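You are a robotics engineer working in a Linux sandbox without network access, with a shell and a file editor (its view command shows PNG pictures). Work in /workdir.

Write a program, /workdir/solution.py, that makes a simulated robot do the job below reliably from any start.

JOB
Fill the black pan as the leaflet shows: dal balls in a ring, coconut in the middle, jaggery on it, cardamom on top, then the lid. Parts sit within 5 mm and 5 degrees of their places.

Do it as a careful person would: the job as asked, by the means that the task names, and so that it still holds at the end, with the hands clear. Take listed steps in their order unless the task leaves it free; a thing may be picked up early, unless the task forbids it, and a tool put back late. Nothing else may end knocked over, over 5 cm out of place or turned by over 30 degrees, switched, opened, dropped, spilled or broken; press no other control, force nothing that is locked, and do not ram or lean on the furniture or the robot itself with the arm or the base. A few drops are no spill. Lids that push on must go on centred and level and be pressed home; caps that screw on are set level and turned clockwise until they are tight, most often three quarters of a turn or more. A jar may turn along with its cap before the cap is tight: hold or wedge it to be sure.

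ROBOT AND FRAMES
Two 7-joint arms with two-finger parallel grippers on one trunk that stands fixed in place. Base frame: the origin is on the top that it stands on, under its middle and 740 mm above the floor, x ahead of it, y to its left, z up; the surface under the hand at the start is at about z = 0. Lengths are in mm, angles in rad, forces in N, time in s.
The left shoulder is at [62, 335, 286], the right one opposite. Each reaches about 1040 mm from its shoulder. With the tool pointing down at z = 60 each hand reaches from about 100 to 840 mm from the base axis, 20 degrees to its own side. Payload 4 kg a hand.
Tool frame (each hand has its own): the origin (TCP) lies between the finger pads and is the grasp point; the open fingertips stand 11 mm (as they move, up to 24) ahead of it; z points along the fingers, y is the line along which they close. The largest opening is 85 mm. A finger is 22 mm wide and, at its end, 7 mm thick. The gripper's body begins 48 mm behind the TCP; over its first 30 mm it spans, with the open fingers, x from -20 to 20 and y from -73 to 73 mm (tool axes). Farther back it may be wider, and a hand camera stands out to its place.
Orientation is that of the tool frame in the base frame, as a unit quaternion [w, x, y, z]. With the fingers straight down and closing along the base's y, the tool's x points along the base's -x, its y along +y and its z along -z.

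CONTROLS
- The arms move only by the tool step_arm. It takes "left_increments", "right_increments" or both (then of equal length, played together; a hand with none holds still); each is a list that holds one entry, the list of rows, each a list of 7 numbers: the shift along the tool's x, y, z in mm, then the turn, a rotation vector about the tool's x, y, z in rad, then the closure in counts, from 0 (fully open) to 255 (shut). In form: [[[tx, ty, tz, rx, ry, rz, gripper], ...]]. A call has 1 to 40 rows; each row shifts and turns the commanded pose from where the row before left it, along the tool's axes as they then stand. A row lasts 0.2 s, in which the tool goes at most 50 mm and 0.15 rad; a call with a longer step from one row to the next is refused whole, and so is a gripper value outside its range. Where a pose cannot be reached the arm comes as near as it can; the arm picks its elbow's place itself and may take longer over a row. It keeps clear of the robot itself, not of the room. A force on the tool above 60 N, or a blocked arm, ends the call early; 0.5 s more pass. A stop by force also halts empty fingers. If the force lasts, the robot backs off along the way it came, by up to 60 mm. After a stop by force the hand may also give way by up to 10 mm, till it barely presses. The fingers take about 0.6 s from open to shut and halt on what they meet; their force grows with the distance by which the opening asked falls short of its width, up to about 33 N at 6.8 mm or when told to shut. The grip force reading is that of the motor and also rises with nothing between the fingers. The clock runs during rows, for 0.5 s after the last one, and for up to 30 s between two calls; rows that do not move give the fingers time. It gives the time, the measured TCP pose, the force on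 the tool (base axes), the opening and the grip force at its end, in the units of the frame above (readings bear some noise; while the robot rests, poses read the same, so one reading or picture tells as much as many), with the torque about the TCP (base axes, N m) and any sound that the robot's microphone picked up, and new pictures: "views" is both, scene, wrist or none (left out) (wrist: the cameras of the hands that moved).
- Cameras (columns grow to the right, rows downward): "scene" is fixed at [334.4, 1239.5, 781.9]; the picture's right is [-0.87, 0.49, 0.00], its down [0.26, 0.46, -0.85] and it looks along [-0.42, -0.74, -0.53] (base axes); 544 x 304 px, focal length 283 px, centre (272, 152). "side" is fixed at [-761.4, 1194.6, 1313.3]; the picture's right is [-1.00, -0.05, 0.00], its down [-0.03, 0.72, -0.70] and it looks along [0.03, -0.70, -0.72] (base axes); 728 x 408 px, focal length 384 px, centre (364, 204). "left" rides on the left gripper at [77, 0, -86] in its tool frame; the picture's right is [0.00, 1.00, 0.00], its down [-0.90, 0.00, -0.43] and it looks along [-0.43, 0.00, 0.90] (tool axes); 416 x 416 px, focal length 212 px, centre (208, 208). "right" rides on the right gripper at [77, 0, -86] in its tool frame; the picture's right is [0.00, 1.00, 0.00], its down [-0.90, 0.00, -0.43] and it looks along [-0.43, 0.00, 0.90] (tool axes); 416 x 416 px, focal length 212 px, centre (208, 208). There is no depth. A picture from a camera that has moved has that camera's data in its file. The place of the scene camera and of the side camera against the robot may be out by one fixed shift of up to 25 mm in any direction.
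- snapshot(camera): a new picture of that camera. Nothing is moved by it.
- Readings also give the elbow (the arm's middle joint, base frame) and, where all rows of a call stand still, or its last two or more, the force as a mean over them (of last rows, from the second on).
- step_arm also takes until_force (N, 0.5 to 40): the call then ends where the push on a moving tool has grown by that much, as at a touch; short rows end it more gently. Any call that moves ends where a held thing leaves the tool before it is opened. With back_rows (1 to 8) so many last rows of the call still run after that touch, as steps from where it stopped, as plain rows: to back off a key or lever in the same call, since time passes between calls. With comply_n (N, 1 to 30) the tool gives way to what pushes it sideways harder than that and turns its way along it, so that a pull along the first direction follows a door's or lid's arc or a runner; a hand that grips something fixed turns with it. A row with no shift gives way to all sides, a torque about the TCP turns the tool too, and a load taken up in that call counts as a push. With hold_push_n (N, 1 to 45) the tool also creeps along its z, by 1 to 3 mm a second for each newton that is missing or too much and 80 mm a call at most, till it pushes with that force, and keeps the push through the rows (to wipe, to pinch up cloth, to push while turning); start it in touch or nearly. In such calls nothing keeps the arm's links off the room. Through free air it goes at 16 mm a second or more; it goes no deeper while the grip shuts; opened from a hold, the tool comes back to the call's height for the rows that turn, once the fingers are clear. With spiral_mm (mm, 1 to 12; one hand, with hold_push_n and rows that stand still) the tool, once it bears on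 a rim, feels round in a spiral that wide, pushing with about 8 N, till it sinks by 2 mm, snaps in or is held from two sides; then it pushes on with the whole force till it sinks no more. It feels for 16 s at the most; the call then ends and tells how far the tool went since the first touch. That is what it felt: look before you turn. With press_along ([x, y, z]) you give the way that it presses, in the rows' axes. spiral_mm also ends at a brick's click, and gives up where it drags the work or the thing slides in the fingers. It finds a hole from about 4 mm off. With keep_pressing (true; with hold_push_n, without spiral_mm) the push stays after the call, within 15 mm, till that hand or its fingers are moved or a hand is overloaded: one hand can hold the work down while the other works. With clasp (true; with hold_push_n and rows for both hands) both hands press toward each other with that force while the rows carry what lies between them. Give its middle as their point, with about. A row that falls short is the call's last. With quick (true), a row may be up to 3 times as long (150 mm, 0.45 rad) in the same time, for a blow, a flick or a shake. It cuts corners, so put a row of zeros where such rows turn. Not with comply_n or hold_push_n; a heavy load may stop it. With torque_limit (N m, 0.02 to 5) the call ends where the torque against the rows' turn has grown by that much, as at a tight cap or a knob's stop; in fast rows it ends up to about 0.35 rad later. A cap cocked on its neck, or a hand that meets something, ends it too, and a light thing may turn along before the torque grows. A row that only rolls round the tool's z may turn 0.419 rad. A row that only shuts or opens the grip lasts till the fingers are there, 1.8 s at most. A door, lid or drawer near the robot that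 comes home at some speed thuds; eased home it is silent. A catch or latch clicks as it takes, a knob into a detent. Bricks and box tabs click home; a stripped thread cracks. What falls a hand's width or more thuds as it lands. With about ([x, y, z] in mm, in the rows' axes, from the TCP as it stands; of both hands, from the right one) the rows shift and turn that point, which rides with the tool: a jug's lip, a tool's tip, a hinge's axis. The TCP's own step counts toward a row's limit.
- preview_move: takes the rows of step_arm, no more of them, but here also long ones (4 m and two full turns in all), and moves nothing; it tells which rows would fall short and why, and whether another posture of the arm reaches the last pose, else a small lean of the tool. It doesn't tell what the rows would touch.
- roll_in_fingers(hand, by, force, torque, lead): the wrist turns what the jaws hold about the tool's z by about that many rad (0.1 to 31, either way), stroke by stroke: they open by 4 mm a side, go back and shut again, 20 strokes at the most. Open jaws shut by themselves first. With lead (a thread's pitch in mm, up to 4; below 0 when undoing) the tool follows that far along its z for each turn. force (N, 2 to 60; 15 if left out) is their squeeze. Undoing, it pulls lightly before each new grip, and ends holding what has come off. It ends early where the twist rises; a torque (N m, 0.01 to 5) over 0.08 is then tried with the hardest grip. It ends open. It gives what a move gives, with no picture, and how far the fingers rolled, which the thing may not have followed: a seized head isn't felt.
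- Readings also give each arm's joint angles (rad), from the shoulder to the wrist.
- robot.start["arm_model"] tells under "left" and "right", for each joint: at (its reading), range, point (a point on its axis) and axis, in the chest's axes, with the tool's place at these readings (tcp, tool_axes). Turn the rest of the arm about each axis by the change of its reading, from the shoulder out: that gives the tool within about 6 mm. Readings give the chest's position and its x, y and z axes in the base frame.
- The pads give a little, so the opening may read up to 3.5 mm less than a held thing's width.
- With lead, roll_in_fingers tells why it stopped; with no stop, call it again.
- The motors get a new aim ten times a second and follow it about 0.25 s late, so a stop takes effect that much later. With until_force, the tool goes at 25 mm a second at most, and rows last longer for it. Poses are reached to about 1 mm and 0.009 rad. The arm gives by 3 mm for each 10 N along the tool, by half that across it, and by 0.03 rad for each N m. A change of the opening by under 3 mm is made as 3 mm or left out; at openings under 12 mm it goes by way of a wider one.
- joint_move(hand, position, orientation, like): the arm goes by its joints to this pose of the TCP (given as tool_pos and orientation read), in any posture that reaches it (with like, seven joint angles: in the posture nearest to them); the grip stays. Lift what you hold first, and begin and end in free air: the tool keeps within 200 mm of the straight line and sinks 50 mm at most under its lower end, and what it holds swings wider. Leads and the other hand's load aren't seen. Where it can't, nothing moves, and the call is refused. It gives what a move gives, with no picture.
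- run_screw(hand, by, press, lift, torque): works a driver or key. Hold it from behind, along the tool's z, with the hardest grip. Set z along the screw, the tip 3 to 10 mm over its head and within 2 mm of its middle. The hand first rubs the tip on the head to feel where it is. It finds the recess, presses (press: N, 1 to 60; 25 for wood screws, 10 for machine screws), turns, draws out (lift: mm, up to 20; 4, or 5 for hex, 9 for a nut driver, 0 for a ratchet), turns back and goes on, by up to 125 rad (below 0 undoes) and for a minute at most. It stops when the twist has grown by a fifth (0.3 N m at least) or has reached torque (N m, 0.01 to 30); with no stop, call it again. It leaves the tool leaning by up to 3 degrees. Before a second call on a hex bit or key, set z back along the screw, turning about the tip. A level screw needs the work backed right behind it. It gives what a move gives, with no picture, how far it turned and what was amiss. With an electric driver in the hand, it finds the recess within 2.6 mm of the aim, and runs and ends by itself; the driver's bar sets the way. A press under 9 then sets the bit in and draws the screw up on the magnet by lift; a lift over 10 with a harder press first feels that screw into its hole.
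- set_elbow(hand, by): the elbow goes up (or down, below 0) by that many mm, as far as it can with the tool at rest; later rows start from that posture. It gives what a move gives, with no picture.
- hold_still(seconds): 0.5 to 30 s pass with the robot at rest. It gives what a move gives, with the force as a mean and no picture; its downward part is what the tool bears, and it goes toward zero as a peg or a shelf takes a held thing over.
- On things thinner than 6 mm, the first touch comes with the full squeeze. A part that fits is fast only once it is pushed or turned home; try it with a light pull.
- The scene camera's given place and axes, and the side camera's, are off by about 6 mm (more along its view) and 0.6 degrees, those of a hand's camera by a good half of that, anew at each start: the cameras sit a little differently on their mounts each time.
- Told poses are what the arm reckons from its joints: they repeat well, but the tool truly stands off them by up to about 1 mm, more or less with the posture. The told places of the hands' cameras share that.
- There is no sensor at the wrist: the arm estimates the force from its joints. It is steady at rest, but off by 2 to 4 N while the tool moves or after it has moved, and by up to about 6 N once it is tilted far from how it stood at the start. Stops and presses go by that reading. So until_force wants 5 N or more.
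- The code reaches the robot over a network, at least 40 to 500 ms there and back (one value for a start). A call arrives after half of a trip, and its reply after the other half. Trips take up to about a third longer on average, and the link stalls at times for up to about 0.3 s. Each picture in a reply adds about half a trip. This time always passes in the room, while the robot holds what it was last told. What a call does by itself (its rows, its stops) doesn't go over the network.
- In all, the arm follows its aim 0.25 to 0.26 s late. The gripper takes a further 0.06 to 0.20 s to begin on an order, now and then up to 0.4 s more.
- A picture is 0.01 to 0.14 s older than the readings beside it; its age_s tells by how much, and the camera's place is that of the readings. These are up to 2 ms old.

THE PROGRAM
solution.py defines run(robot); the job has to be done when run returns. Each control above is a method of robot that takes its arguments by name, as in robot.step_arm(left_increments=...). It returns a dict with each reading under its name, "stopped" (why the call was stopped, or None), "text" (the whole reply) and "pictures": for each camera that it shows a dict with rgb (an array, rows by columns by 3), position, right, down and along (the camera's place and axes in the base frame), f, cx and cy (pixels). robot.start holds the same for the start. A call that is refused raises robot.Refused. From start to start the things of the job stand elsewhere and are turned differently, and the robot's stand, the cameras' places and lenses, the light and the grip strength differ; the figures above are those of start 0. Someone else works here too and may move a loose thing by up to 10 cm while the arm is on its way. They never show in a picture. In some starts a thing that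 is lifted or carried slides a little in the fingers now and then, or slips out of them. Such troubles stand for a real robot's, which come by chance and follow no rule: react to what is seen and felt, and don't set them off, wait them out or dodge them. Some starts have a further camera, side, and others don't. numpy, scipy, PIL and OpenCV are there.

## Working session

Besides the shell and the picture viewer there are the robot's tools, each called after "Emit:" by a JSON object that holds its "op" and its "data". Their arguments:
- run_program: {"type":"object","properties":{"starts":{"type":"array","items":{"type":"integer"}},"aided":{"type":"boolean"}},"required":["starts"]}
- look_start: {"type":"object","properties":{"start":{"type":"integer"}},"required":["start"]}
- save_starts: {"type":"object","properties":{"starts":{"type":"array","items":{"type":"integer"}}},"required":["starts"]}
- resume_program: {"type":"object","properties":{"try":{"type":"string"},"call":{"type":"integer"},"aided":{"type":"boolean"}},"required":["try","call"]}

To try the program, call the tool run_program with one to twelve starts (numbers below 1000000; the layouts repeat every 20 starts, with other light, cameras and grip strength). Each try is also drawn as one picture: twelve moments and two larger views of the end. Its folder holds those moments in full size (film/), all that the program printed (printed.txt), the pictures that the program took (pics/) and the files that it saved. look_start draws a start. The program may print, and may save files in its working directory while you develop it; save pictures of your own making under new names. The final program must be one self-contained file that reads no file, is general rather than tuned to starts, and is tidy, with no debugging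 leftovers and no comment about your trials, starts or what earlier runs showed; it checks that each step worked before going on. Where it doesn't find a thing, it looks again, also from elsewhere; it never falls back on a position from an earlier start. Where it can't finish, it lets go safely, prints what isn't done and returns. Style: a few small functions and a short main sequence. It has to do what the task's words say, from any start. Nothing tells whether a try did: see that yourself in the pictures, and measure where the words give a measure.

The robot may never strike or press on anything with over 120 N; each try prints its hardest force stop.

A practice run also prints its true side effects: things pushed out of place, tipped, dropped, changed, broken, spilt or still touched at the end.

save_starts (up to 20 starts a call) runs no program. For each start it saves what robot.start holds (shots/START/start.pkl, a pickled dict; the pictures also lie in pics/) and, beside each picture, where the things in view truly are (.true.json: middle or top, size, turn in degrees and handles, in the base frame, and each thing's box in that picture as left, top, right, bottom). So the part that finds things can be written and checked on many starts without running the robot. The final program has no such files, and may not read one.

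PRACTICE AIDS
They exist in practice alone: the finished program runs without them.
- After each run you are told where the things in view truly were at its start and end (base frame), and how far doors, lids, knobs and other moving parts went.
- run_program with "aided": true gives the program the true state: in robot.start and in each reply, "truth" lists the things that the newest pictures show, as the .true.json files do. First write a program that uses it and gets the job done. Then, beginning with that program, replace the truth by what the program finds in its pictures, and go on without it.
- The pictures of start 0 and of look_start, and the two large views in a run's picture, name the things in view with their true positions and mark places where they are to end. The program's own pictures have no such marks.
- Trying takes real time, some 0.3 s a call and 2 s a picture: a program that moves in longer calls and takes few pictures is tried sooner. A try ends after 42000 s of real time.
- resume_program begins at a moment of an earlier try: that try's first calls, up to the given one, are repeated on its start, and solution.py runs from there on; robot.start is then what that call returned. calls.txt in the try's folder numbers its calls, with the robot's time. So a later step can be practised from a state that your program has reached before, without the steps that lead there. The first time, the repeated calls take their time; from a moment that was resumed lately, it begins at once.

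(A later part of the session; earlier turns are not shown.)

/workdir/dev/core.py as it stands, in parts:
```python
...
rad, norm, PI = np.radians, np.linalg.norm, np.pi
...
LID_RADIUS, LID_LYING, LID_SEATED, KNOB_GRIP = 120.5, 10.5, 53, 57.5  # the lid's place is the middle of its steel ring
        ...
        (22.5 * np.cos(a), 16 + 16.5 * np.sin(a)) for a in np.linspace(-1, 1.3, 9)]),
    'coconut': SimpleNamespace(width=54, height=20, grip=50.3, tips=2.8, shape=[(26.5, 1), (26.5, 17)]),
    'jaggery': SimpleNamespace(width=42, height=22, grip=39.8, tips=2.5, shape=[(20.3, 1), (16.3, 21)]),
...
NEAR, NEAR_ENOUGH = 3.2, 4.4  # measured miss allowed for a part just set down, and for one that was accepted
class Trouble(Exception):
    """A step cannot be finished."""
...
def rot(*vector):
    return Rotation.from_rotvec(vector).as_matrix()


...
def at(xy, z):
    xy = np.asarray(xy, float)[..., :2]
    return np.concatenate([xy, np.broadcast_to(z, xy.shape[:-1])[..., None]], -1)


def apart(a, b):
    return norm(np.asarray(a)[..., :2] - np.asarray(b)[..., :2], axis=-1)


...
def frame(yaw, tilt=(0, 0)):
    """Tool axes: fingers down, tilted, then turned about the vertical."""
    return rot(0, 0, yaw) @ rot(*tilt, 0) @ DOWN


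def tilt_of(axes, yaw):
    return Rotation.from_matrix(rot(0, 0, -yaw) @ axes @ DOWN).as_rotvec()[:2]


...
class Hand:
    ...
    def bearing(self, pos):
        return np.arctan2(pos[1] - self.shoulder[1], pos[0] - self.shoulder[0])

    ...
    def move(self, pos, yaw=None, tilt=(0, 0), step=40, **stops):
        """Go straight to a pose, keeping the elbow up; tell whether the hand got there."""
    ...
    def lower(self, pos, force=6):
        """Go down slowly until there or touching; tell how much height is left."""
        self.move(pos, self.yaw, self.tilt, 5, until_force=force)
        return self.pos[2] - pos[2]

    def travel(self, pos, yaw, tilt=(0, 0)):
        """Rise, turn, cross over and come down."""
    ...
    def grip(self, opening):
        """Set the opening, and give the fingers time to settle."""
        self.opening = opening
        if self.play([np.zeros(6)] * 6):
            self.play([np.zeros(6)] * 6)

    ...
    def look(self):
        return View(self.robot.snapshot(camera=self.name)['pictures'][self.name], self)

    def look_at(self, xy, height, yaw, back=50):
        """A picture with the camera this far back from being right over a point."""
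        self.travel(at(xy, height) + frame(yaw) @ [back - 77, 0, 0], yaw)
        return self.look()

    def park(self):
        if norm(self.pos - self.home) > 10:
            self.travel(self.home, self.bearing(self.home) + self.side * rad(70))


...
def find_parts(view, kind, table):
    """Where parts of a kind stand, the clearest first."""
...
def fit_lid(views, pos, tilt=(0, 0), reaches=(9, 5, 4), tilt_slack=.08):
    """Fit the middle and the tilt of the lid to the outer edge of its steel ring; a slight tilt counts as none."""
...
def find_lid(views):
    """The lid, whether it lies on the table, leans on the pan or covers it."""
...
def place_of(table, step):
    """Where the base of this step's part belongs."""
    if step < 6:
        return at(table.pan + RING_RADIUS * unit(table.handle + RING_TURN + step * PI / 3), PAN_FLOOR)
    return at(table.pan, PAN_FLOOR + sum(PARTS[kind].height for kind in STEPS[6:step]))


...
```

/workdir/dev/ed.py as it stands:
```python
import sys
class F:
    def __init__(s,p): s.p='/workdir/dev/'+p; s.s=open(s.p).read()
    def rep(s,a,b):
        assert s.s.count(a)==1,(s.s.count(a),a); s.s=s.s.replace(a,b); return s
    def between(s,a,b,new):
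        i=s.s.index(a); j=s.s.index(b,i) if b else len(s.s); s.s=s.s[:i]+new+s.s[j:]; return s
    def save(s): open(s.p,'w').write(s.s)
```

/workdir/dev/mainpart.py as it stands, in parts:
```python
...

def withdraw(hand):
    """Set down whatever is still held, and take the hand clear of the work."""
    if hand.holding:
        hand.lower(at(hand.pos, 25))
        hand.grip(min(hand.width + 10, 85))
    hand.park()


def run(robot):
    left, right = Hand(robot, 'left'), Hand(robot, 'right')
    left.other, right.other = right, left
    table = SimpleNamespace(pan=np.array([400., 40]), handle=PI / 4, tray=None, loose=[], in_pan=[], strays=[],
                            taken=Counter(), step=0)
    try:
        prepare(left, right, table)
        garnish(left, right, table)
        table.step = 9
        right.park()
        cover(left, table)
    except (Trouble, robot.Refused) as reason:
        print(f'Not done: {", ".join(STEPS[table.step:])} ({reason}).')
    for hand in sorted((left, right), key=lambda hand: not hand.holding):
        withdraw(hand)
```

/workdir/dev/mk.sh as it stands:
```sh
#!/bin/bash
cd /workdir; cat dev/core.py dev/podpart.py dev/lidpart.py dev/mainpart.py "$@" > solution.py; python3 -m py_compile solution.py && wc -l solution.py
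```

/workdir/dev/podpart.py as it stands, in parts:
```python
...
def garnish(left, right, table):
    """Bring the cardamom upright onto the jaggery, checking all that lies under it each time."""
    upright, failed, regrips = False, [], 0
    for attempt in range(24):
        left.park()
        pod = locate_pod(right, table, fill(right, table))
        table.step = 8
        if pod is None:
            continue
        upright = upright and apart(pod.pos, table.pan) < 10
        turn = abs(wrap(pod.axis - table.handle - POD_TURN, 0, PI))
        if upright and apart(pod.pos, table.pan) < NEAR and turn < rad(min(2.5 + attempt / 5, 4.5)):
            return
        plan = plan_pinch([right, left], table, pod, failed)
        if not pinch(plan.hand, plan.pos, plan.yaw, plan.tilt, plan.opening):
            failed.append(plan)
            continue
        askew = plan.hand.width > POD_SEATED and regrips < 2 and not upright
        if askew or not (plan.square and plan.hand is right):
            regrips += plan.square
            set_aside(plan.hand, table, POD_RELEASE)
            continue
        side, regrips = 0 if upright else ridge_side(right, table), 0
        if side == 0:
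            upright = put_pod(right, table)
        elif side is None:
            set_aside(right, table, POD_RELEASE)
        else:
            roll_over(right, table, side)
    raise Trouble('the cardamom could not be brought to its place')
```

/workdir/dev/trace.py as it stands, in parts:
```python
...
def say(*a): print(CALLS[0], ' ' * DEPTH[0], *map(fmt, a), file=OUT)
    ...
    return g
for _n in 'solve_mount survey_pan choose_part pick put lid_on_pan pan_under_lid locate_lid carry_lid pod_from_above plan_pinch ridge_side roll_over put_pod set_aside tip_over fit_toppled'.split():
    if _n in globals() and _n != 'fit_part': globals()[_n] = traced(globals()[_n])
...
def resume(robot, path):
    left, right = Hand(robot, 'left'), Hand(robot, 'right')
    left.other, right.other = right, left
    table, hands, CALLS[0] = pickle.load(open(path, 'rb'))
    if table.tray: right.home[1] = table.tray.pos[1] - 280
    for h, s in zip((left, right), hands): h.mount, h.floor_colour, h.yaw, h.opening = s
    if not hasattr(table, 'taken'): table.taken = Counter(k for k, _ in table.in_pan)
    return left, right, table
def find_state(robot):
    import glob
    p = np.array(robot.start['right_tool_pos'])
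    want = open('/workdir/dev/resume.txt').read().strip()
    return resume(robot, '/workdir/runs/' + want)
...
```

```bash
cd /workdir && cat > dev/lidpart.py <<'EOF'


# ---------------------------------------------------------------- the lid

def follow_pan(view, table):
    """Keep track of the pan by its ring of balls, which shows through the glass."""
    balls = np.array([pos[:2] for pos in find_parts(view, 'ball', table) if apart(pos, table.pan) < 190]).reshape(-1, 2)
    ring = np.array([place_of(table, step)[:2] for step in range(6)])
    shifts = (balls[:, None] - ring).reshape(-1, 2)
    agreeing = max((shifts[apart(shifts, shift) < 6] for shift in sorted(shifts, key=norm)), key=len, default=[])
    if len(agreeing) >= 3 and norm(agreeing.mean(0)) > 4:
        table.pan = table.pan + agreeing.mean(0)


def locate_lid(hand, table, likely):
    for xy in [likely[:2], *table.pan + [(0, 170), (0, 320), (0, 0), (110, 300), (-110, 300), (0, 420)]]:
        views = [hand.look_at(xy, 240, hand.bearing(xy) + rad(turn), 90) for turn in (230, 50)]
        if apart(xy, table.pan) < 50:
            follow_pan(views[1], table)
        lid = find_lid(views)
        if lid:
            return lid
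    raise Trouble('the lid was not found')


def take_lid(hand, table, lid):
    """Take the lid by its knob, lift it over the pan's rim and level it; tell whether it came along."""
    yaw = (hand.bearing(lid.pos) + hand.bearing(table.pan)) / 2 + rad(70)
    axes = rot(*lid.tilt, 0) @ frame(yaw)
    hand.opening = 70
    hand.travel(lid.pos - axes[:, 2] * KNOB_GRIP + [0, 0, 42], yaw, tilt_of(axes, yaw))
    fit = fit_lid([hand.look()], lid.pos, lid.tilt)
    if fit.quality < .25 or apart(fit.pos, lid.pos) > 8:
        return False
    if hand.lower(fit.pos - axes[:, 2] * KNOB_GRIP) < 8:
        hand.grip(0)
    hand.move(at(hand.pos, LID_SEATED + KNOB_GRIP + 35), yaw, hand.tilt, 20)
    hand.move(hand.pos)
    return hand.width > 20 and hand.holding


def set_lid(hand, table, rest=None):
    """Carry the lid to the pan, or to its resting place, see how it hangs, and let it down until it bears."""
    hand.move(at(table.pan if rest is None else rest, hand.pos[2]), step=25)
    view = hand.look()
    if rest is None:
        follow_pan(view, table)
    hanging = hand.pos - [0, 0, KNOB_GRIP]
    held = fit_lid([view], hanging, reaches=(14, 8, 4))
    middle, level = (held.pos, rot(*held.tilt, 0).T) if held.quality > .25 else (hanging, np.eye(3))
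    target = (at(table.pan, LID_SEATED) if rest is None else rest) + level @ (hand.pos - middle)
    hand.move(at(target, hand.pos[2]), hand.yaw, tilt_of(level @ hand.axes, hand.yaw), 15)
    if hand.width > 20:
        hand.move(target + [0, 0, 18], hand.yaw, hand.tilt, 15)
        hand.lower(target - [0, 0, 3])


def cover(hand, table):
    """Put the lid on. If it comes to lie askew it is taken off again, for the filling to be checked."""
    lid = locate_lid(hand, table, table.pan + (0, 290))
    rest, askew = at(lid.pos, LID_LYING), False
    for _ in range(8):
        likely = lid.pos
        if take_lid(hand, table, lid):
            set_lid(hand, table, rest if askew else None)
            likely = hand.pos
        hand.grip(70)
        hand.move(at(hand.pos, 190), hand.yaw, hand.tilt, 20)
        lid = locate_lid(hand, table, likely)
        on_pan = lid.pos[2] > LID_LYING + 8
        if askew and not on_pan:
            return False
        if not askew and apart(lid.pos, table.pan) < NEAR_ENOUGH and abs(lid.pos[2] - LID_SEATED) < 2.8 and not lid.tilt.any():
            return True
        askew = on_pan
    raise Trouble('the lid could not be seated')
EOF
cat > /tmp/e.py <<'EOF'
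import sys; sys.path.insert(0,'/workdir/dev')
from ed import F
f=F('podpart.py')
f.rep("upright, failed, regrips = False, [], 0","failed, regrips = [], 0")
f.rep("        upright = upright and apart(pod.pos, table.pan) < 10\n","        table.pod_upright &= apart(pod.pos, table.pan) < 10\n")
f.rep("if upright and apart(pod.pos, table.pan) < NEAR","if table.pod_upright and apart(pod.pos, table.pan) < NEAR")
f.rep("regrips < 2 and not upright","regrips < 2 and not table.pod_upright")
f.rep("0 if upright else","0 if table.pod_upright else")
f.rep("            upright = put_pod","            table.pod_upright = put_pod")
f.save()
f=F('mainpart.py')
f.rep("taken=Counter(), step=0)","taken=Counter(), pod_upright=False, step=0)")
f.rep("""        garnish(left, right, table)
        table.step = 9
        right.park()
        cover(left, table)
""","""        fill_and_cover(left, right, table)
""")
f.rep("def withdraw(hand):",'''def fill_and_cover(left, right, table):
    for _ in range(5):
        garnish(left, right, table)
        table.step = 9
        right.park()
        if cover(left, table):
            return
    raise Trouble('the lid kept lying askew')


def withdraw(hand):''')
f.save()
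f=F('trace.py')
f.rep("lid_on_pan pan_under_lid locate_lid carry_lid","locate_lid take_lid set_lid cover")
f.rep("    if not hasattr(table, 'taken')","    if not hasattr(table, 'pod_upright'): table.pod_upright = False\n    if not hasattr(table, 'taken')")
f.save()
EOF
python3 /tmp/e.py; cat > dev/tail_m.py <<'EOF'


def dev_run(robot):
    left, right, table = find_state(robot)
    table.pod_upright = True
    drops = [150, 22, 60, 0]
    real = globals()['set_lid']
    def dropping(hand, table, rest=None):
        if rest is None and drops:
            d = drops.pop(0)
            if d:
                hand.move(at(table.pan + (hand.pos[:2] - table.pan) / apart(hand.pos, table.pan) * d, hand.pos[2]), step=25)
                hand.grip(70); hand.move(at(hand.pos, 175)); hand.grip(0); hand.move(at(table.pan, 175)); say('DROPPED', d)
                return
        real(hand, table, rest)
    globals()['set_lid'] = dropping
    fill_and_cover(left, right, table)
    left.park()
EOF
dev/mk.sh dev/trace.py dev/tail_m.py
```

```text
1228 solution.py
```

Emit:
{"op": "resume_program", "data": {"try": "038_start15", "call": 315, "aided": true}}

```text
start 15: the program ran to its end; ended at 1112 s after 262 calls; force stops 0; side effects: none; picture: runs/040_start15/film.png
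truly, at the start (base frame, mm): black puran pan middle [404.0, 90.0, 25.0], turned -91.0 degrees; dal ball middle [283.0, -160.0, 21.0], turned 90.0 degrees; dal ball middle [283.0, -235.0, 21.0], turned 140.0 degrees; dal ball middle [358.0, -160.0, 21.0], turned -170.0 degrees; dal ball middle [358.0, -235.0, 21.0], turned -120.0 degrees; dal ball middle [433.0, -160.0, 21.0], turned -70.0 degrees; dal ball middle [433.0, -235.0, 21.0], turned -20.0 degrees; coconut cake middle [423.0, -335.0, 14.0], turned 90.0 degrees; jaggery block middle [336.0, -312.0, 15.0], turned 90.0 degrees; large cardamom middle [341.0, -385.0, 8.0], turned 83.0 degrees; glass lid middle [364.0, 346.0, 34.0], turned -91.0 degrees; ingredient tray middle [358.0, -260.0, 9.0], turned -90.0 degrees; puran leaflet middle [641.0, -79.0, 133.0], turned -91.0 degrees; orange t-shirt middle [378.0, -568.0, 36.0], its own corners (two of the hem, then the upper outer ends) [[373.0, -489.0, 5.0], [381.0, -561.0, 5.0], [279.0, -617.0, 5.0], [454.0, -513.0, 5.0]], the middle of its top edge [355.0, -652.0, 9.0], 21% lying open; washing basket middle [368.0, -565.0, 40.0], turned -180.0 degrees
truly, at the end (base frame, mm): black puran pan middle [404.0, 90.0, 25.0], turned -91.0 degrees; dal ball middle [428.0, 88.0, 22.0], turned 112.0 degrees; dal ball middle [308.0, 22.0, 22.0], turned -158.0 degrees; dal ball middle [371.0, 125.0, 22.0], turned 146.0 degrees; dal ball middle [367.0, -12.0, 22.0], turned -137.0 degrees; dal ball middle [309.0, 91.0, 22.0], turned -95.0 degrees; dal ball middle [428.0, 20.0, 22.0], turned -21.0 degrees; coconut cake middle [367.0, 54.0, 15.0], turned 150.0 degrees; jaggery block middle [368.0, 54.0, 36.0], turned 138.0 degrees; glass lid middle [369.0, 54.0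, 76.0], turned -87.0 degrees; orange t-shirt middle [378.0, -568.0, 36.0], its own corners (two of the hem, then the upper outer ends) [[373.0, -489.0, 5.0], [381.0, -561.0, 5.0], [279.0, -617.0, 5.0], [454.0, -513.0, 5.0]], the middle of its top edge [355.0, -652.0, 9.0], 21% lying open; washing basket middle [368.0, -565.0, 40.0], turned -180.0 degrees; red napkin middle [393.0, 579.0, 15.0], its own corners [[360.0, 550.0, 1.0], [303.0, 609.0, 7.0], [362.0, 640.0, 3.0], [485.0, 483.0, 1.0]], 33% lying open; ingredient tray middle [358.0, -260.0, 9.0], turned -90.0 degrees
```

```bash
cd /workdir && grep -v "elbow l\|elbow r\|truth" runs/040_start15/trace.txt | sed 's/the force on the tool changed by as much as was asked//' | cut -c1-150
```

```text
317     pan [369.1  55. ] 43.85 off [1.6 1.6 1.8 0.9 2.9 0.9 1.4 2.3] 
320  pod_from_above (R T [378.8  47.3   4.9]) -> <pos=[372.3  53.9  46.9] axis=-0.02>
320  plan_pinch () -> <hand=R tips=[372.3  53.9  47.6] pos=[372.3  53.9  71.6] yaw=-0.02 tilt=[0. 0.] opening=17.00 square=True cost=0.17>
324  grip 5.50 7.70 24.80 [372.2  54.1  71.3] -1 j3 -0.18
331   grip 15 15.70 0.10 [368.7  54.5  72.5] -1 j3 -0.20
332  put_pod (R T) -> True
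335     pan [368.9  54.9] 43.86 off [1.5 1.7 1.9 1.  2.9 1.  2.3 3.5] 
338  pod_from_above (R T [375.1  46.7   4.9]) -> <pos=[368.6  53.1  46.9] axis=-0.02>
346   locate_lid (L T [368.9 344.9]) -> <pos=[363.4 345.3  12.1] tilt=[-0.  0.] quality=1.00>
351    grip 0 35.50 37.00 [364.  346.2  68. ] 51 j3 -0.04
353   take_lid (L T <pos=[363.4 345.3  12.1] tilt=[-0.  0.] quality=1.00>) -> True
355   grip 70 69.40 0.10 [366.  204.7 145.1] 51 j3 -0.12
357   grip 0 0.00 30.10 [366.  205.3 175.3] 51 j3 -0.13
358   DROPPED 150
359   grip 70 70.40 0.00 [368.9  54.2 175.2] 51 j3 -0.20
367   locate_lid (L T [369.2  54.9 174.7]) -> <pos=[360.9 197.8  42.6] tilt=[-0.3 -0.1] quality=0.71>
372    grip 0 35.50 37.70 [357.7 215.2  97.6] 37 j3 -0.15
374   take_lid (L T <pos=[360.9 197.8  42.6] tilt=[-0.3 -0.1] quality=0.71>) -> True
379    STOP 5 (left hand): ; 
380    STOP 1 (left hand): ; 
381    STOP 1 (left hand): ; 
381    short L [362.5 347.9  64.6] [0.4 0.1 2.5] {'until_force': 6}
381   set_lid (L T [363.4 345.3  10.5]) -> None
382   grip 70 69.40 0.20 [362.8 348.   67.1] 37 j3 0.14
390   locate_lid (L T [362.9 348.   67.1]) -> <pos=[362.5 347.1  12.3] tilt=[-0.  0.] quality=0.98>
390  cover (L T) -> False
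395     pan [368.9  55.3] 43.78 off [1.6 1.6 1.9 1.  3.  0.9 2.4 3.5] 
398  pod_from_above (R T [375.2  47.5   4.9]) -> <pos=[368.9  53.6  46.9] axis=-0.02>
408   locate_lid (L T [368.9 345.3]) -> <pos=[362.6 346.9  12.3] tilt=[-0.  0.] quality=1.00>
413    grip 0 35.50 37.40 [363.6 346.9  68.7] 51 j3 -0.02
415   take_lid (L T <pos=[362.6 346.9  12.3] tilt=[-0.  0.] quality=1.00>) -> True
418   grip 70 69.40 0.10 [368.6  77.3 146.2] 51 j3 -0.16
420   grip 0 0.00 30.40 [368.6  76.8 175.6] 51 j3 -0.17
421   DROPPED 22
422   grip 70 70.40 0.10 [368.1  56.2 174.7] 51 j3 -0.15
430   locate_lid (L T [368.2  56.2 174.9]) -> <pos=[365.4  70.   56.5] tilt=[0.1 0. ] quality=0.87>
435    grip 0 35.20 37.40 [366.9  65.2 113.4] 29 j3 0.07
437   take_lid (L T <pos=[365.4  70.   56.5] tilt=[0.1 0. ] quality=0.87>) -> True
443    STOP 5 (left hand): ; 
444    STOP 1 (left hand): ; 
444    short L [363.2 346.8  65.8] [ 0.3 -0.3  2.5] {'until_force': 6}
444   set_lid (L T [362.6 346.9  10.5]) -> None
445   grip 70 69.40 0.00 [362.5 347.   68.4] 29 j3 0.01
453   locate_lid (L T [363.5 346.5  68.3]) -> <pos=[362.6 345.8  11.9] tilt=[-0.  0.] quality=1.00>
453  cover (L T) -> False
458     pan [368.8  55.2] 43.82 off [1.5 1.7 1.8 0.9 5.9 0.9 2.2 3.5] 
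458  choose_part (R T 4) -> [371.5  -9.6   4.9]
465   grip 43.50 44.20 1.20 [370.2 -10.2  30.8] -99 j3 -0.01
466   grip 53.50 53.80 0.10 [370.2 -10.2  30.8] -99 j3 -0.01
467   grip 43.17 44.20 2.30 [370.5 -10.3  31.1] -99 j3 -0.01
469  pick (R T ball [371.5  -9.6   4.9] 1.30) -> True
473   grip 51 50.60 0.10 [367.1 -14.1  30.6] -89 j3 -0.07
474  put (R T 4 [371.5  -9.6   4.9]) -> None
478     pan [369.2  55.6] 43.77 off [1.6 1.6 1.9 1.2 0.6 1.2 2.3 3.6] 
481  pod_from_above (R T [375.3  47.3   4.9]) -> <pos=[369.1  53.7  46.9] axis=-0.02>
491   locate_lid (L T [369.2 345.6]) -> <pos=[362.8 345.8  12.2] tilt=[-0.  0.] quality=1.00>
496    grip 0 35.50 37.30 [363.3 346.1  68.8] 51 j3 -0.03
498   take_lid (L T <pos=[362.8 345.8  12.2] tilt=[-0.  0.] quality=1.00>) -> True
501   grip 70 69.40 0.20 [367.9 115.2 145.9] 51 j3 -0.15
503   grip 0 0.00 28.70 [368.1 115.8 174.6] 51 j3 -0.16
504   DROPPED 60
505   grip 70 70.10 0.10 [368.4  55.5 175. ] 51 j3 -0.18
513   locate_lid (L T [368.2  55.5 174.7]) -> <pos=[367.8 113.9  58.9] tilt=[-0. -0.] quality=0.77>
518    grip 0 35.20 37.30 [368.3 114.7 117.2] 31 j3 0.07
520   take_lid (L T <pos=[367.8 113.9  58.9] tilt=[-0. -0.] quality=0.77>) -> True
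526    STOP 5 (left hand): ; 
527    STOP 2 (left hand): ; 
527    short L [360.3 350.2  65.3] [-0.2  0.2  5.2] {'until_force': 6}
527   set_lid (L T [362.8 345.8  10.5]) -> None
528   grip 70 69.40 0.00 [360.1 350.4  70.4] 31 j3 0.05
536   locate_lid (L T [360.1 350.4  70.5]) -> <pos=[361.6 350.   12. ] tilt=[-0.  0.] quality=1.00>
536  cover (L T) -> False
541     pan [369.2  55.3] 43.80 off [1.5 1.7 1.9 0.9 0.5 1.  2.2 3.6] 
544  pod_from_above (R T [375.5  47.4   4.9]) -> <pos=[369.6  54.1  46.9] axis=-0.03>
552   locate_lid (L T [369.2 345.3]) -> <pos=[361.8 350.2  12.2] tilt=[0. 0.] quality=0.99>
557    grip 0 35.50 37.80 [361.8 351.4  67.7] 51 j3 -0.04
559   take_lid (L T <pos=[361.8 350.2  12.2] tilt=[0. 0.] quality=0.99>) -> True
565    STOP 5 (left hand): ; 
566    STOP 1 (left hand): ; 
566    short L [369.1  54.1 107.5] [0.4 0.5 2.4] {'until_force': 6}
566   set_lid (L T None) -> None
567   grip 70 69.40 0.00 [369.7  54.6 109.8] 52 j3 -0.13
575   locate_lid (L T [369.5  54.6 109.9]) -> <pos=[369.2  53.4  53. ] tilt=[-0. -0.] quality=0.97>
575  cover (L T) -> True
SCORE balls 1.3 1.5 0.3 0.2 1.4 0.5 z22 t0 | coc 2.1 z15 t0 | jag 1.7 z36 t0 | car 2.1 z51 t0 y0 | lid 1.7 z76 t0 y4
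```

```bash
cd /workdir && sed -i 's/grip=50.3,/grip=50,/' dev/core.py && dev/mk.sh dev/trace.py && cp solution.py dev/keep_041.py && cat > dev/sum.sh <<'EOF'
#!/bin/bash
cd /workdir/runs; for d in $1_*; do python3 ../dev/grips.py $d; echo " pinches $(grep -c plan_pinch $d/trace.txt) rolls $(grep -c roll_over $d/trace.txt) lids $(grep -c take_lid $d/trace.txt)$(grep -h SCORE $d/trace.txt | sed 's/ z22 t0//; s/ z15 t0//; s/ z36 t0//; s/ z51 t0//; s/ z76 t0//; s/SCORE//')"; grep -E "ELBOW|REFUSED|blocked|limit" $d/trace.txt | head -3 | cut -c1-120; done
EOF
cat > dev/grips.py <<'EOF'
import re,sys
for d in sys.argv[1:]:
    seq=[];out=[];top=0
    for l in open(f'/workdir/runs/{d}/trace.txt'):
        m=re.search(r'grip (\S+) (\S+) (\S+) ',l)
        if m:
            g=tuple(map(float,m.groups())); seq.append(g)
            if 30<g[0]<56: top=max(top,g[2])
        elif 'left the tool' in l: out.append('L'+l.split()[0])
        elif 'pick (' in l:
            out.append(l.split()[4][0]+('' if 'True' in l else 'F')); seq=[]
        elif 'fit_toppled' in l: out.append('TOP')
    print(d,' '.join(out),'max %.1f N'%top)
EOF
```

```text
1210 solution.py
```

Emit:
{"op": "run_program", "data": {"starts": [12,41,42,43,44,47,50,53,54,57], "aided": true}}

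```text
start 12: the program ran to its end; ended at 709 s after 342 calls; force stops 0; side effects: none; picture: runs/041_start12/film.png
truly, at the start (base frame, mm): black puran pan middle [360.0, 151.0, 25.0], turned -92.0 degrees; dal ball middle [213.0, -111.0, 21.0], turned 95.0 degrees; dal ball middle [220.0, -186.0, 21.0], turned 145.0 degrees; dal ball middle [288.0, -104.0, 21.0], turned -165.0 degrees; dal ball middle [295.0, -179.0, 21.0], turned -115.0 degrees; dal ball middle [363.0, -98.0, 21.0], turned -65.0 degrees; dal ball middle [369.0, -173.0, 21.0], turned -15.0 degrees; coconut cake middle [368.0, -273.0, 14.0], turned 95.0 degrees; jaggery block middle [280.0, -258.0, 15.0], turned 95.0 degrees; large cardamom middle [313.0, -330.0, 8.0], turned 10.0 degrees; glass lid middle [323.0, 407.0, 34.0], turned -92.0 degrees; puran leaflet middle [596.0, -21.0, 133.0], turned -92.0 degrees; ingredient tray middle [297.0, -204.0, 9.0], turned -85.0 degrees
truly, at the end (base frame, mm): black puran pan middle [360.0, 151.0, 25.0], turned -92.0 degrees; dal ball middle [264.0, 155.0, 22.0], turned 68.0 degrees; dal ball middle [382.0, 82.0, 22.0], turned 95.0 degrees; dal ball middle [326.0, 187.0, 22.0], turned 153.0 degrees; dal ball middle [323.0, 49.0, 22.0], turned -171.0 degrees; dal ball middle [385.0, 149.0, 22.0], turned -35.0 degrees; dal ball middle [260.0, 84.0, 22.0], turned 42.0 degrees; coconut cake middle [322.0, 117.0, 15.0], turned 156.0 degrees; jaggery block middle [324.0, 117.0, 36.0], turned 136.0 degrees; glass lid middle [323.0, 116.0, 76.0], turned -92.0 degrees; orange t-shirt middle [327.0, -518.0, 36.0], its own corners (two of the hem, then the upper outer ends) [[323.0, -439.0, 5.0], [331.0, -511.0, 5.0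], [229.0, -567.0, 5.0], [404.0, -463.0, 5.0]], the middle of its top edge [305.0, -602.0, 9.0], 21% lying open; washing basket middle [318.0, -515.0, 40.0], turned 180.0 degrees; red napkin middle [343.0, 629.0, 15.0], its own corners [[310.0, 599.0, 1.0], [253.0, 659.0, 7.0], [312.0, 690.0, 3.0], [435.0, 533.0, 1.0]], 33% lying open; ingredient tray middle [298.0, -203.0, 9.0], turned -85.0 degrees

start 41: the program ran to its end; ended at 715 s after 370 calls; force stops 0; side effects: none; picture: runs/041_start41/film.png
truly, at the start (base frame, mm): black puran pan middle [405.0, 175.0, 25.0], turned -90.0 degrees; dal ball middle [283.0, -60.0, 21.0], turned 90.0 degrees; dal ball middle [283.0, -135.0, 21.0], turned 140.0 degrees; dal ball middle [358.0, -60.0, 21.0], turned -170.0 degrees; dal ball middle [358.0, -135.0, 21.0], turned -120.0 degrees; dal ball middle [433.0, -60.0, 21.0], turned -70.0 degrees; dal ball middle [433.0, -135.0, 21.0], turned -20.0 degrees; coconut cake middle [423.0, -235.0, 14.0], turned 90.0 degrees; jaggery block middle [336.0, -212.0, 15.0], turned 90.0 degrees; large cardamom middle [475.0, -248.0, 16.0], turned 98.0 degrees; glass lid middle [360.0, 430.0, 34.0], turned -90.0 degrees; ingredient tray middle [358.0, -160.0, 9.0], turned -90.0 degrees; puran leaflet middle [645.0, 11.0, 133.0], turned -90.0 degrees; orange t-shirt middle [377.0, -468.0, 36.0], its own corners (two of the hem, then the upper outer ends) [[373.0, -389.0, 5.0], [381.0, -461.0, 5.0], [279.0, -517.0, 5.0], [454.0, -413.0, 5.0]], the middle of its top edge [355.0, -552.0, 9.0], 21% lying open; washing basket middle [368.0, -465.0, 40.0], turned 180.0 degrees
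truly, at the end (base frame, mm): black puran pan middle [405.0, 175.0, 25.0], turned -90.0 degrees; dal ball middle [309.0, 176.0, 22.0], turned 64.0 degrees; dal ball middle [310.0, 107.0, 22.0], turned -171.0 degrees; dal ball middle [369.0, 211.0, 22.0], turned 147.0 degrees; dal ball middle [370.0, 73.0, 22.0], turned -171.0 degrees; dal ball middle [428.0, 177.0, 22.0], turned -42.0 degrees; dal ball middle [428.0, 107.0, 22.0], turned -18.0 degrees; coconut cake middle [370.0, 142.0, 15.0], turned 111.0 degrees; jaggery block middle [369.0, 142.0, 36.0], turned 124.0 degrees; glass lid middle [369.0, 141.0, 76.0], turned -90.0 degrees; orange t-shirt middle [377.0, -468.0, 36.0], its own corners (two of the hem, then the upper outer ends) [[373.0, -389.0, 5.0], [381.0, -461.0, 5.0], [279.0, -517.0, 5.0], [454.0, -413.0, 5.0]], the middle of its top edge [355.0, -552.0, 9.0], 21% lying open; washing basket middle [368.0, -465.0, 40.0], turned 180.0 degrees; red napkin middle [393.0, 679.0, 15.0], its own corners [[360.0, 649.0, 1.0], [303.0, 709.0, 7.0], [362.0, 740.0, 3.0], [485.0, 583.0, 1.0]], 33% lying open; ingredient tray middle [357.0, -158.0, 9.0], turned -89.0 degrees

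start 42: the program ran to its end; ended at 680 s after 381 calls; force stops 0; side effects: none; picture: runs/041_start42/film.png
truly, at the start (base frame, mm): black puran pan middle [402.0, 64.0, 25.0], turned -91.0 degrees; dal ball middle [283.0, -160.0, 21.0], turned 90.0 degrees; dal ball middle [283.0, -235.0, 21.0], turned 140.0 degrees; dal ball middle [358.0, -160.0, 21.0], turned -170.0 degrees; dal ball middle [358.0, -235.0, 21.0], turned -120.0 degrees; dal ball middle [433.0, -160.0, 21.0], turned -70.0 degrees; dal ball middle [433.0, -235.0, 21.0], turned -20.0 degrees; coconut cake middle [423.0, -335.0, 14.0], turned 90.0 degrees; jaggery block middle [336.0, -312.0, 15.0], turned 90.0 degrees; large cardamom middle [334.0, -381.0, 8.0], turned 141.0 degrees; glass lid middle [360.0, 319.0, 34.0], turned -91.0 degrees; ingredient tray middle [358.0, -260.0, 9.0], turned -90.0 degrees; puran leaflet middle [640.0, -104.0, 133.0], turned -91.0 degrees; orange t-shirt middle [378.0, -568.0, 36.0], its own corners (two of the hem, then the upper outer ends) [[373.0, -489.0, 5.0], [381.0, -561.0, 5.0], [279.0, -617.0, 5.0], [454.0, -513.0, 5.0]], the middle of its top edge [355.0, -652.0, 9.0], 21% lying open; washing basket middle [368.0, -565.0, 40.0], turned -180.0 degrees
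truly, at the end (base frame, mm): black puran pan middle [402.0, 64.0, 25.0], turned -91.0 degrees; dal ball middle [367.0, 99.0, 22.0], turned -3.0 degrees; dal ball middle [367.0, -38.0, 22.0], turned 80.0 degrees; dal ball middle [305.0, 65.0, 22.0], turned -151.0 degrees; dal ball middle [425.0, -4.0, 22.0], turned -96.0 degrees; dal ball middle [426.0, 64.0, 22.0], turned -48.0 degrees; dal ball middle [306.0, -3.0, 22.0], turned 38.0 degrees; coconut cake middle [368.0, 29.0, 15.0], turned 90.0 degrees; jaggery block middle [366.0, 28.0, 36.0], turned 136.0 degrees; glass lid middle [366.0, 29.0, 76.0], turned -91.0 degrees; orange t-shirt middle [378.0, -568.0, 36.0], its own corners (two of the hem, then the upper outer ends) [[373.0, -489.0, 5.0], [381.0, -561.0, 5.0], [279.0, -617.0, 5.0], [454.0, -513.0, 5.0]], the middle of its top edge [355.0, -652.0, 9.0], 21% lying open; washing basket middle [368.0, -565.0, 40.0], turned -180.0 degrees; red napkin middle [393.0, 579.0, 15.0], its own corners [[360.0, 550.0, 1.0], [303.0, 609.0, 7.0], [362.0, 640.0, 3.0], [485.0, 483.0, 1.0]], 33% lying open; ingredient tray middle [358.0, -260.0, 9.0], turned -90.0 degrees

start 43: the program ran to its end; ended at 638 s after 348 calls; force stops 0; side effects: none; picture: runs/041_start43/film.png
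truly, at the start (base frame, mm): black puran pan middle [403.0, 67.0, 25.0], turned -92.0 degrees; dal ball middle [280.0, -162.0, 21.0], turned 90.0 degrees; dal ball middle [280.0, -237.0, 21.0], turned 140.0 degrees; dal ball middle [355.0, -162.0, 21.0], turned -170.0 degrees; dal ball middle [355.0, -237.0, 21.0], turned -120.0 degrees; dal ball middle [430.0, -161.0, 21.0], turned -70.0 degrees; dal ball middle [430.0, -236.0, 21.0], turned -20.0 degrees; coconut cake middle [421.0, -336.0, 14.0], turned 90.0 degrees; jaggery block middle [334.0, -314.0, 15.0], turned 90.0 degrees; large cardamom middle [318.0, -393.0, 8.0], turned -108.0 degrees; glass lid middle [366.0, 323.0, 34.0], turned -92.0 degrees; puran leaflet middle [637.0, -105.0, 133.0], turned -92.0 degrees; ingredient tray middle [356.0, -262.0, 9.0], turned -90.0 degrees; orange t-shirt middle [378.0, -568.0, 36.0], its own corners (two of the hem, then the upper outer ends) [[373.0, -489.0, 5.0], [381.0, -561.0, 5.0], [279.0, -617.0, 5.0], [454.0, -513.0, 5.0]], the middle of its top edge [355.0, -652.0, 9.0], 21% lying open; washing basket middle [368.0, -565.0, 40.0], turned -180.0 degrees
truly, at the end (base frame, mm): black puran pan middle [403.0, 67.0, 25.0], turned -92.0 degrees; dal ball middle [307.0, 70.0, 22.0], turned 61.0 degrees; dal ball middle [426.0, -2.0, 22.0], turned 138.0 degrees; dal ball middle [369.0, 103.0, 22.0], turned 145.0 degrees; dal ball middle [364.0, -35.0, 22.0], turned -163.0 degrees; dal ball middle [427.0, 66.0, 22.0], turned -46.0 degrees; dal ball middle [305.0, 0.0, 22.0], turned 39.0 degrees; coconut cake middle [367.0, 33.0, 15.0], turned 130.0 degrees; jaggery block middle [368.0, 33.0, 36.0], turned 137.0 degrees; glass lid middle [368.0, 33.0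, 76.0], turned -91.0 degrees; orange t-shirt middle [378.0, -568.0, 36.0], its own corners (two of the hem, then the upper outer ends) [[373.0, -489.0, 5.0], [381.0, -561.0, 5.0], [279.0, -617.0, 5.0], [454.0, -513.0, 5.0]], the middle of its top edge [355.0, -652.0, 9.0], 21% lying open; washing basket middle [368.0, -565.0, 40.0], turned -180.0 degrees; red napkin middle [393.0, 579.0, 15.0], its own corners [[360.0, 550.0, 1.0], [303.0, 609.0, 7.0], [362.0, 640.0, 3.0], [485.0, 483.0, 1.0]], 33% lying open; ingredient tray middle [358.0, -262.0, 9.0], turned -89.0 degrees

start 44: the program ran to its end; ended at 695 s after 371 calls; force stops 0; side effects: none; picture: runs/041_start44/film.png
truly, at the start (base frame, mm): black puran pan middle [358.0, 113.0, 25.0], turned -90.0 degrees; dal ball middle [226.0, -115.0, 21.0], turned 90.0 degrees; dal ball middle [225.0, -190.0, 21.0], turned 140.0 degrees; dal ball middle [301.0, -115.0, 21.0], turned -170.0 degrees; dal ball middle [300.0, -190.0, 21.0], turned -120.0 degrees; dal ball middle [376.0, -116.0, 21.0], turned -70.0 degrees; dal ball middle [375.0, -191.0, 21.0], turned -20.0 degrees; coconut cake middle [365.0, -291.0, 14.0], turned 90.0 degrees; jaggery block middle [278.0, -267.0, 15.0], turned 90.0 degrees; large cardamom middle [324.0, -372.0, 9.0], turned 2.0 degrees; glass lid middle [315.0, 368.0, 34.0], turned -90.0 degrees; puran leaflet middle [596.0, -54.0, 133.0], turned -90.0 degrees; ingredient tray middle [300.0, -215.0, 9.0], turned -90.0 degrees; orange t-shirt middle [328.0, -518.0, 36.0], its own corners (two of the hem, then the upper outer ends) [[323.0, -439.0, 5.0], [331.0, -511.0, 5.0], [229.0, -567.0, 5.0], [404.0, -463.0, 5.0]], the middle of its top edge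 [305.0, -602.0, 9.0], 21% lying open; washing basket middle [318.0, -515.0, 40.0], turned -180.0 degrees
truly, at the end (base frame, mm): black puran pan middle [358.0, 113.0, 25.0], turned -90.0 degrees; dal ball middle [382.0, 111.0, 22.0], turned 122.0 degrees; dal ball middle [263.0, 43.0, 22.0], turned 161.0 degrees; dal ball middle [323.0, 147.0, 22.0], turned 148.0 degrees; dal ball middle [323.0, 9.0, 22.0], turned -168.0 degrees; dal ball middle [263.0, 112.0, 22.0], turned -99.0 degrees; dal ball middle [382.0, 42.0, 22.0], turned -16.0 degrees; coconut cake middle [322.0, 77.0, 15.0], turned 139.0 degrees; jaggery block middle [322.0, 78.0, 36.0], turned 91.0 degrees; glass lid middle [325.0, 76.0, 76.0], turned -90.0 degrees; orange t-shirt middle [328.0, -518.0, 36.0], its own corners (two of the hem, then the upper outer ends) [[323.0, -439.0, 5.0], [331.0, -511.0, 5.0], [229.0, -567.0, 5.0], [404.0, -463.0, 5.0]], the middle of its top edge [305.0, -602.0, 9.0], 21% lying open; washing basket middle [318.0, -515.0, 40.0], turned -180.0 degrees; red napkin middle [343.0, 629.0, 15.0], its own corners [[310.0, 600.0, 1.0], [253.0, 659.0, 7.0], [312.0, 690.0, 3.0], [435.0, 533.0, 1.0]], 33% lying open; ingredient tray middle [300.0, -215.0, 9.0], turned -90.0 degrees

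start 47: the program ran to its end; ended at 673 s after 375 calls; force stops 0; side effects: none; picture: runs/041_start47/film.png
truly, at the start (base frame, mm): black puran pan middle [403.0, 100.0, 25.0], turned -89.0 degrees; dal ball middle [283.0, -160.0, 21.0], turned 90.0 degrees; dal ball middle [283.0, -235.0, 21.0], turned 140.0 degrees; dal ball middle [358.0, -160.0, 21.0], turned -170.0 degrees; dal ball middle [358.0, -235.0, 21.0], turned -120.0 degrees; dal ball middle [433.0, -160.0, 21.0], turned -70.0 degrees; dal ball middle [433.0, -235.0, 21.0], turned -20.0 degrees; coconut cake middle [423.0, -335.0, 14.0], turned 90.0 degrees; jaggery block middle [336.0, -312.0, 15.0], turned 90.0 degrees; large cardamom middle [304.0, -389.0, 8.0], turned 127.0 degrees; glass lid middle [354.0, 355.0, 34.0], turned -89.0 degrees; puran leaflet middle [645.0, -61.0, 133.0], turned -89.0 degrees; ingredient tray middle [358.0, -260.0, 9.0], turned -90.0 degrees; orange t-shirt middle [378.0, -568.0, 36.0], its own corners (two of the hem, then the upper outer ends) [[373.0, -489.0, 5.0], [381.0, -561.0, 5.0], [279.0, -617.0, 5.0], [454.0, -513.0, 5.0]], the middle of its top edge [355.0, -652.0, 9.0], 21% lying open; washing basket middle [368.0, -565.0, 40.0], turned -180.0 degrees
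truly, at the end (base frame, mm): black puran pan middle [403.0, 100.0, 25.0], turned -89.0 degrees; dal ball middle [427.0, 100.0, 22.0], turned 112.0 degrees; dal ball middle [311.0, 30.0, 22.0], turned -159.0 degrees; dal ball middle [368.0, 135.0, 22.0], turned 147.0 degrees; dal ball middle [371.0, -4.0, 22.0], turned -161.0 degrees; dal ball middle [309.0, 100.0, 22.0], turned -95.0 degrees; dal ball middle [431.0, 31.0, 22.0], turned -11.0 degrees; coconut cake middle [371.0, 66.0, 15.0], turned 142.0 degrees; jaggery block middle [370.0, 66.0, 36.0], turned 139.0 degrees; glass lid middle [369.0, 66.0, 76.0], turned -89.0 degrees; orange t-shirt middle [378.0, -568.0, 36.0], its own corners (two of the hem, then the upper outer ends) [[373.0, -489.0, 5.0], [381.0, -561.0, 5.0], [279.0, -617.0, 5.0], [454.0, -513.0, 5.0]], the middle of its top edge [355.0, -652.0, 9.0], 21% lying open; washing basket middle [368.0, -565.0, 40.0], turned -180.0 degrees; red napkin middle [393.0, 579.0, 15.0], its own corners [[360.0, 550.0, 1.0], [303.0, 609.0, 7.0], [362.0, 640.0, 3.0], [485.0, 483.0, 1.0]], 33% lying open; ingredient tray middle [361.0, -257.0, 9.0], turned -89.0 degrees

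start 50: the program ran to its end; ended at 907 s after 431 calls; force stops 0; side effects: none; picture: runs/041_start50/film.png
truly, at the start (base frame, mm): black puran pan middle [411.0, 124.0, 25.0], turned -90.0 degrees; dal ball middle [283.0, -110.0, 21.0], turned 90.0 degrees; dal ball middle [283.0, -185.0, 21.0], turned 140.0 degrees; dal ball middle [358.0, -110.0, 21.0], turned -170.0 degrees; dal ball middle [358.0, -185.0, 21.0], turned -120.0 degrees; dal ball middle [433.0, -110.0, 21.0], turned -70.0 degrees; dal ball middle [433.0, -185.0, 21.0], turned -20.0 degrees; coconut cake middle [423.0, -285.0, 14.0], turned 90.0 degrees; jaggery block middle [336.0, -262.0, 15.0], turned 90.0 degrees; large cardamom middle [267.0, -347.0, 8.0], turned -90.0 degrees; glass lid middle [366.0, 379.0, 34.0], turned -90.0 degrees; puran leaflet middle [651.0, -41.0, 133.0], turned -90.0 degrees; ingredient tray middle [358.0, -210.0, 9.0], turned -90.0 degrees
truly, at the end (base frame, mm): black puran pan middle [411.0, 124.0, 25.0], turned -90.0 degrees; dal ball middle [375.0, 159.0, 22.0], turned 4.0 degrees; dal ball middle [435.0, 55.0, 22.0], turned 142.0 degrees; dal ball middle [315.0, 125.0, 22.0], turned -145.0 degrees; dal ball middle [376.0, 21.0, 22.0], turned -168.0 degrees; dal ball middle [435.0, 125.0, 22.0], turned -40.0 degrees; dal ball middle [317.0, 56.0, 22.0], turned 45.0 degrees; coconut cake middle [376.0, 90.0, 15.0], turned 135.0 degrees; jaggery block middle [375.0, 91.0, 36.0], turned 129.0 degrees; glass lid middle [376.0, 88.0, 76.0], turned -90.0 degrees; orange t-shirt middle [378.0, -518.0, 36.0], its own corners (two of the hem, then the upper outer ends) [[373.0, -439.0, 5.0], [381.0, -511.0, 5.0], [279.0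, -567.0, 5.0], [454.0, -463.0, 5.0]], the middle of its top edge [355.0, -602.0, 9.0], 21% lying open; washing basket middle [368.0, -515.0, 40.0], turned -180.0 degrees; red napkin middle [393.0, 629.0, 15.0], its own corners [[360.0, 600.0, 1.0], [303.0, 659.0, 7.0], [362.0, 690.0, 3.0], [485.0, 533.0, 1.0]], 33% lying open; ingredient tray middle [356.0, -211.0, 9.0], turned -91.0 degrees

start 53: the program ran to its end; ended at 1207 s after 624 calls; force stops 0; side effects: none; picture: runs/041_start53/film.png
truly, at the start (base frame, mm): black puran pan middle [408.0, -7.0, 25.0], turned -92.0 degrees; dal ball middle [283.0, -260.0, 21.0], turned 90.0 degrees; dal ball middle [283.0, -335.0, 21.0], turned 140.0 degrees; dal ball middle [358.0, -260.0, 21.0], turned -170.0 degrees; dal ball middle [358.0, -335.0, 21.0], turned -120.0 degrees; dal ball middle [433.0, -260.0, 21.0], turned -70.0 degrees; dal ball middle [433.0, -335.0, 21.0], turned -20.0 degrees; coconut cake middle [423.0, -435.0, 14.0], turned 90.0 degrees; jaggery block middle [336.0, -412.0, 15.0], turned 90.0 degrees; large cardamom middle [250.0, -525.0, 4.0], turned 100.0 degrees; glass lid middle [373.0, 250.0, 34.0], turned -92.0 degrees; puran leaflet middle [641.0, -181.0, 133.0], turned -92.0 degrees; ingredient tray middle [358.0, -360.0, 9.0], turned -90.0 degrees; orange t-shirt middle [378.0, -668.0, 36.0], its own corners (two of the hem, then the upper outer ends) [[373.0, -589.0, 5.0], [381.0, -661.0, 5.0], [279.0, -717.0, 5.0], [454.0, -613.0, 5.0]], the middle of its top edge [355.0, -752.0, 9.0], 21% lying open; washing basket middle [368.0, -665.0, 40.0], turned -180.0 degrees
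truly, at the end (base frame, mm): black puran pan middle [313.0, 16.0, 25.0], turned -90.0 degrees; dal ball middle [336.0, -52.0, 22.0], turned -42.0 degrees; dal ball middle [218.0, 19.0, 22.0], turned 137.0 degrees; dal ball middle [339.0, 17.0, 22.0], turned -91.0 degrees; dal ball middle [220.0, -53.0, 22.0], turned -28.0 degrees; dal ball middle [279.0, 51.0, 22.0], turned -120.0 degrees; dal ball middle [278.0, -86.0, 22.0], turned -80.0 degrees; coconut cake middle [279.0, -17.0, 15.0], turned -175.0 degrees; jaggery block middle [278.0, -18.0, 36.0], turned 162.0 degrees; glass lid middle [279.0, -20.0, 76.0], turned -92.0 degrees; orange t-shirt middle [378.0, -668.0, 36.0], its own corners (two of the hem, then the upper outer ends) [[373.0, -589.0, 5.0], [381.0, -661.0, 5.0], [279.0, -717.0, 5.0], [454.0, -613.0, 5.0]], the middle of its top edge [355.0, -752.0, 9.0], 21% lying open; washing basket middle [368.0, -665.0, 40.0], turned -180.0 degrees; red napkin middle [393.0, 479.0, 15.0], its own corners [[360.0, 450.0, 1.0], [303.0, 509.0, 7.0], [362.0, 540.0, 3.0], [485.0, 383.0, 1.0]], 33% lying open; ingredient tray middle [358.0, -360.0, 9.0], turned -90.0 degrees

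start 54: the program ran to its end; ended at 818 s after 442 calls; force stops 0; side effects: none; picture: runs/041_start54/film.png
truly, at the start (base frame, mm): black puran pan middle [410.0, 65.0, 25.0], turned -90.0 degrees; dal ball middle [283.0, -160.0, 21.0], turned 90.0 degrees; dal ball middle [283.0, -235.0, 21.0], turned 140.0 degrees; dal ball middle [358.0, -160.0, 21.0], turned -170.0 degrees; dal ball middle [358.0, -235.0, 21.0], turned -120.0 degrees; dal ball middle [433.0, -160.0, 21.0], turned -70.0 degrees; dal ball middle [433.0, -235.0, 21.0], turned -20.0 degrees; coconut cake middle [423.0, -335.0, 14.0], turned 90.0 degrees; jaggery block middle [336.0, -312.0, 15.0], turned 90.0 degrees; large cardamom middle [335.0, -422.0, 4.0], turned 112.0 degrees; glass lid middle [365.0, 320.0, 34.0], turned -90.0 degrees; ingredient tray middle [358.0, -260.0, 9.0], turned -90.0 degrees; puran leaflet middle [651.0, -99.0, 133.0], turned -90.0 degrees; orange t-shirt middle [378.0, -568.0, 36.0], its own corners (two of the hem, then the upper outer ends) [[373.0, -489.0, 5.0], [381.0, -561.0, 5.0], [279.0, -617.0, 5.0], [454.0, -513.0, 5.0]], the middle of its top edge [355.0, -652.0, 9.0], 21% lying open; washing basket middle [368.0, -565.0, 40.0], turned -180.0 degrees
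truly, at the end (base frame, mm): black puran pan middle [410.0, 65.0, 25.0], turned -90.0 degrees; dal ball middle [433.0, 63.0, 22.0], turned 109.0 degrees; dal ball middle [435.0, -4.0, 22.0], turned 137.0 degrees; dal ball middle [315.0, 64.0, 22.0], turned -153.0 degrees; dal ball middle [377.0, -38.0, 22.0], turned -155.0 degrees; dal ball middle [376.0, 100.0, 22.0], turned -160.0 degrees; dal ball middle [316.0, -7.0, 22.0], turned 37.0 degrees; coconut cake middle [374.0, 30.0, 15.0], turned 109.0 degrees; jaggery block middle [374.0, 32.0, 36.0], turned 137.0 degrees; glass lid middle [376.0, 28.0, 76.0], turned -90.0 degrees; orange t-shirt middle [378.0, -568.0, 36.0], its own corners (two of the hem, then the upper outer ends) [[373.0, -489.0, 5.0], [381.0, -561.0, 5.0], [279.0, -617.0, 5.0], [454.0, -513.0, 5.0]], the middle of its top edge [355.0, -652.0, 9.0], 21% lying open; washing basket middle [368.0, -565.0, 40.0], turned -180.0 degrees; red napkin middle [393.0, 579.0, 15.0], its own corners [[360.0, 550.0, 1.0], [303.0, 609.0, 7.0], [362.0, 640.0, 3.0], [485.0, 483.0, 1.0]], 33% lying open; ingredient tray middle [358.0, -264.0, 9.0], turned -90.0 degrees

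start 57: the program ran to its end; ended at 789 s after 376 calls; force stops 0; side effects: none; picture: runs/041_start57/film.png
truly, at the start (base frame, mm): black puran pan middle [402.0, 123.0, 25.0], turned -93.0 degrees; dal ball middle [283.0, -110.0, 21.0], turned 90.0 degrees; dal ball middle [283.0, -185.0, 21.0], turned 140.0 degrees; dal ball middle [358.0, -110.0, 21.0], turned -170.0 degrees; dal ball middle [358.0, -185.0, 21.0], turned -120.0 degrees; dal ball middle [433.0, -110.0, 21.0], turned -70.0 degrees; dal ball middle [433.0, -185.0, 21.0], turned -20.0 degrees; coconut cake middle [423.0, -285.0, 14.0], turned 90.0 degrees; jaggery block middle [336.0, -262.0, 15.0], turned 90.0 degrees; large cardamom middle [273.0, -250.0, 8.0], turned -100.0 degrees; glass lid middle [371.0, 380.0, 34.0], turned -93.0 degrees; ingredient tray middle [358.0, -210.0, 9.0], turned -90.0 degrees; puran leaflet middle [633.0, -54.0, 133.0], turned -93.0 degrees; orange t-shirt middle [377.0, -518.0, 36.0], its own corners (two of the hem, then the upper outer ends) [[373.0, -439.0, 5.0], [381.0, -511.0, 5.0], [279.0, -567.0, 5.0], [454.0, -463.0, 5.0]], the middle of its top edge [355.0, -602.0, 9.0], 21% lying open; washing basket middle [368.0, -515.0, 40.0], turned 180.0 degrees
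truly, at the end (base frame, mm): black puran pan middle [402.0, 123.0, 25.0], turned -93.0 degrees; dal ball middle [426.0, 121.0, 22.0], turned 116.0 degrees; dal ball middle [303.0, 59.0, 22.0], turned -156.0 degrees; dal ball middle [369.0, 161.0, 22.0], turned 144.0 degrees; dal ball middle [361.0, 21.0, 22.0], turned -176.0 degrees; dal ball middle [307.0, 128.0, 22.0], turned -88.0 degrees; dal ball middle [424.0, 51.0, 22.0], turned -15.0 degrees; coconut cake middle [364.0, 89.0, 15.0], turned 136.0 degrees; jaggery block middle [364.0, 89.0, 36.0], turned 130.0 degrees; glass lid middle [365.0, 88.0, 76.0], turned -93.0 degrees; orange t-shirt middle [377.0, -518.0, 36.0], its own corners (two of the hem, then the upper outer ends) [[373.0, -439.0, 5.0], [381.0, -511.0, 5.0], [279.0, -567.0, 5.0], [454.0, -463.0, 5.0]], the middle of its top edge [355.0, -602.0, 9.0], 21% lying open; washing basket middle [368.0, -515.0, 40.0], turned 180.0 degrees; red napkin middle [393.0, 629.0, 15.0], its own corners [[360.0, 599.0, 1.0], [303.0, 659.0, 7.0], [362.0, 690.0, 3.0], [485.0, 533.0, 1.0]], 33% lying open; ingredient tray middle [358.0, -210.0, 9.0], turned -90.0 degrees
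```

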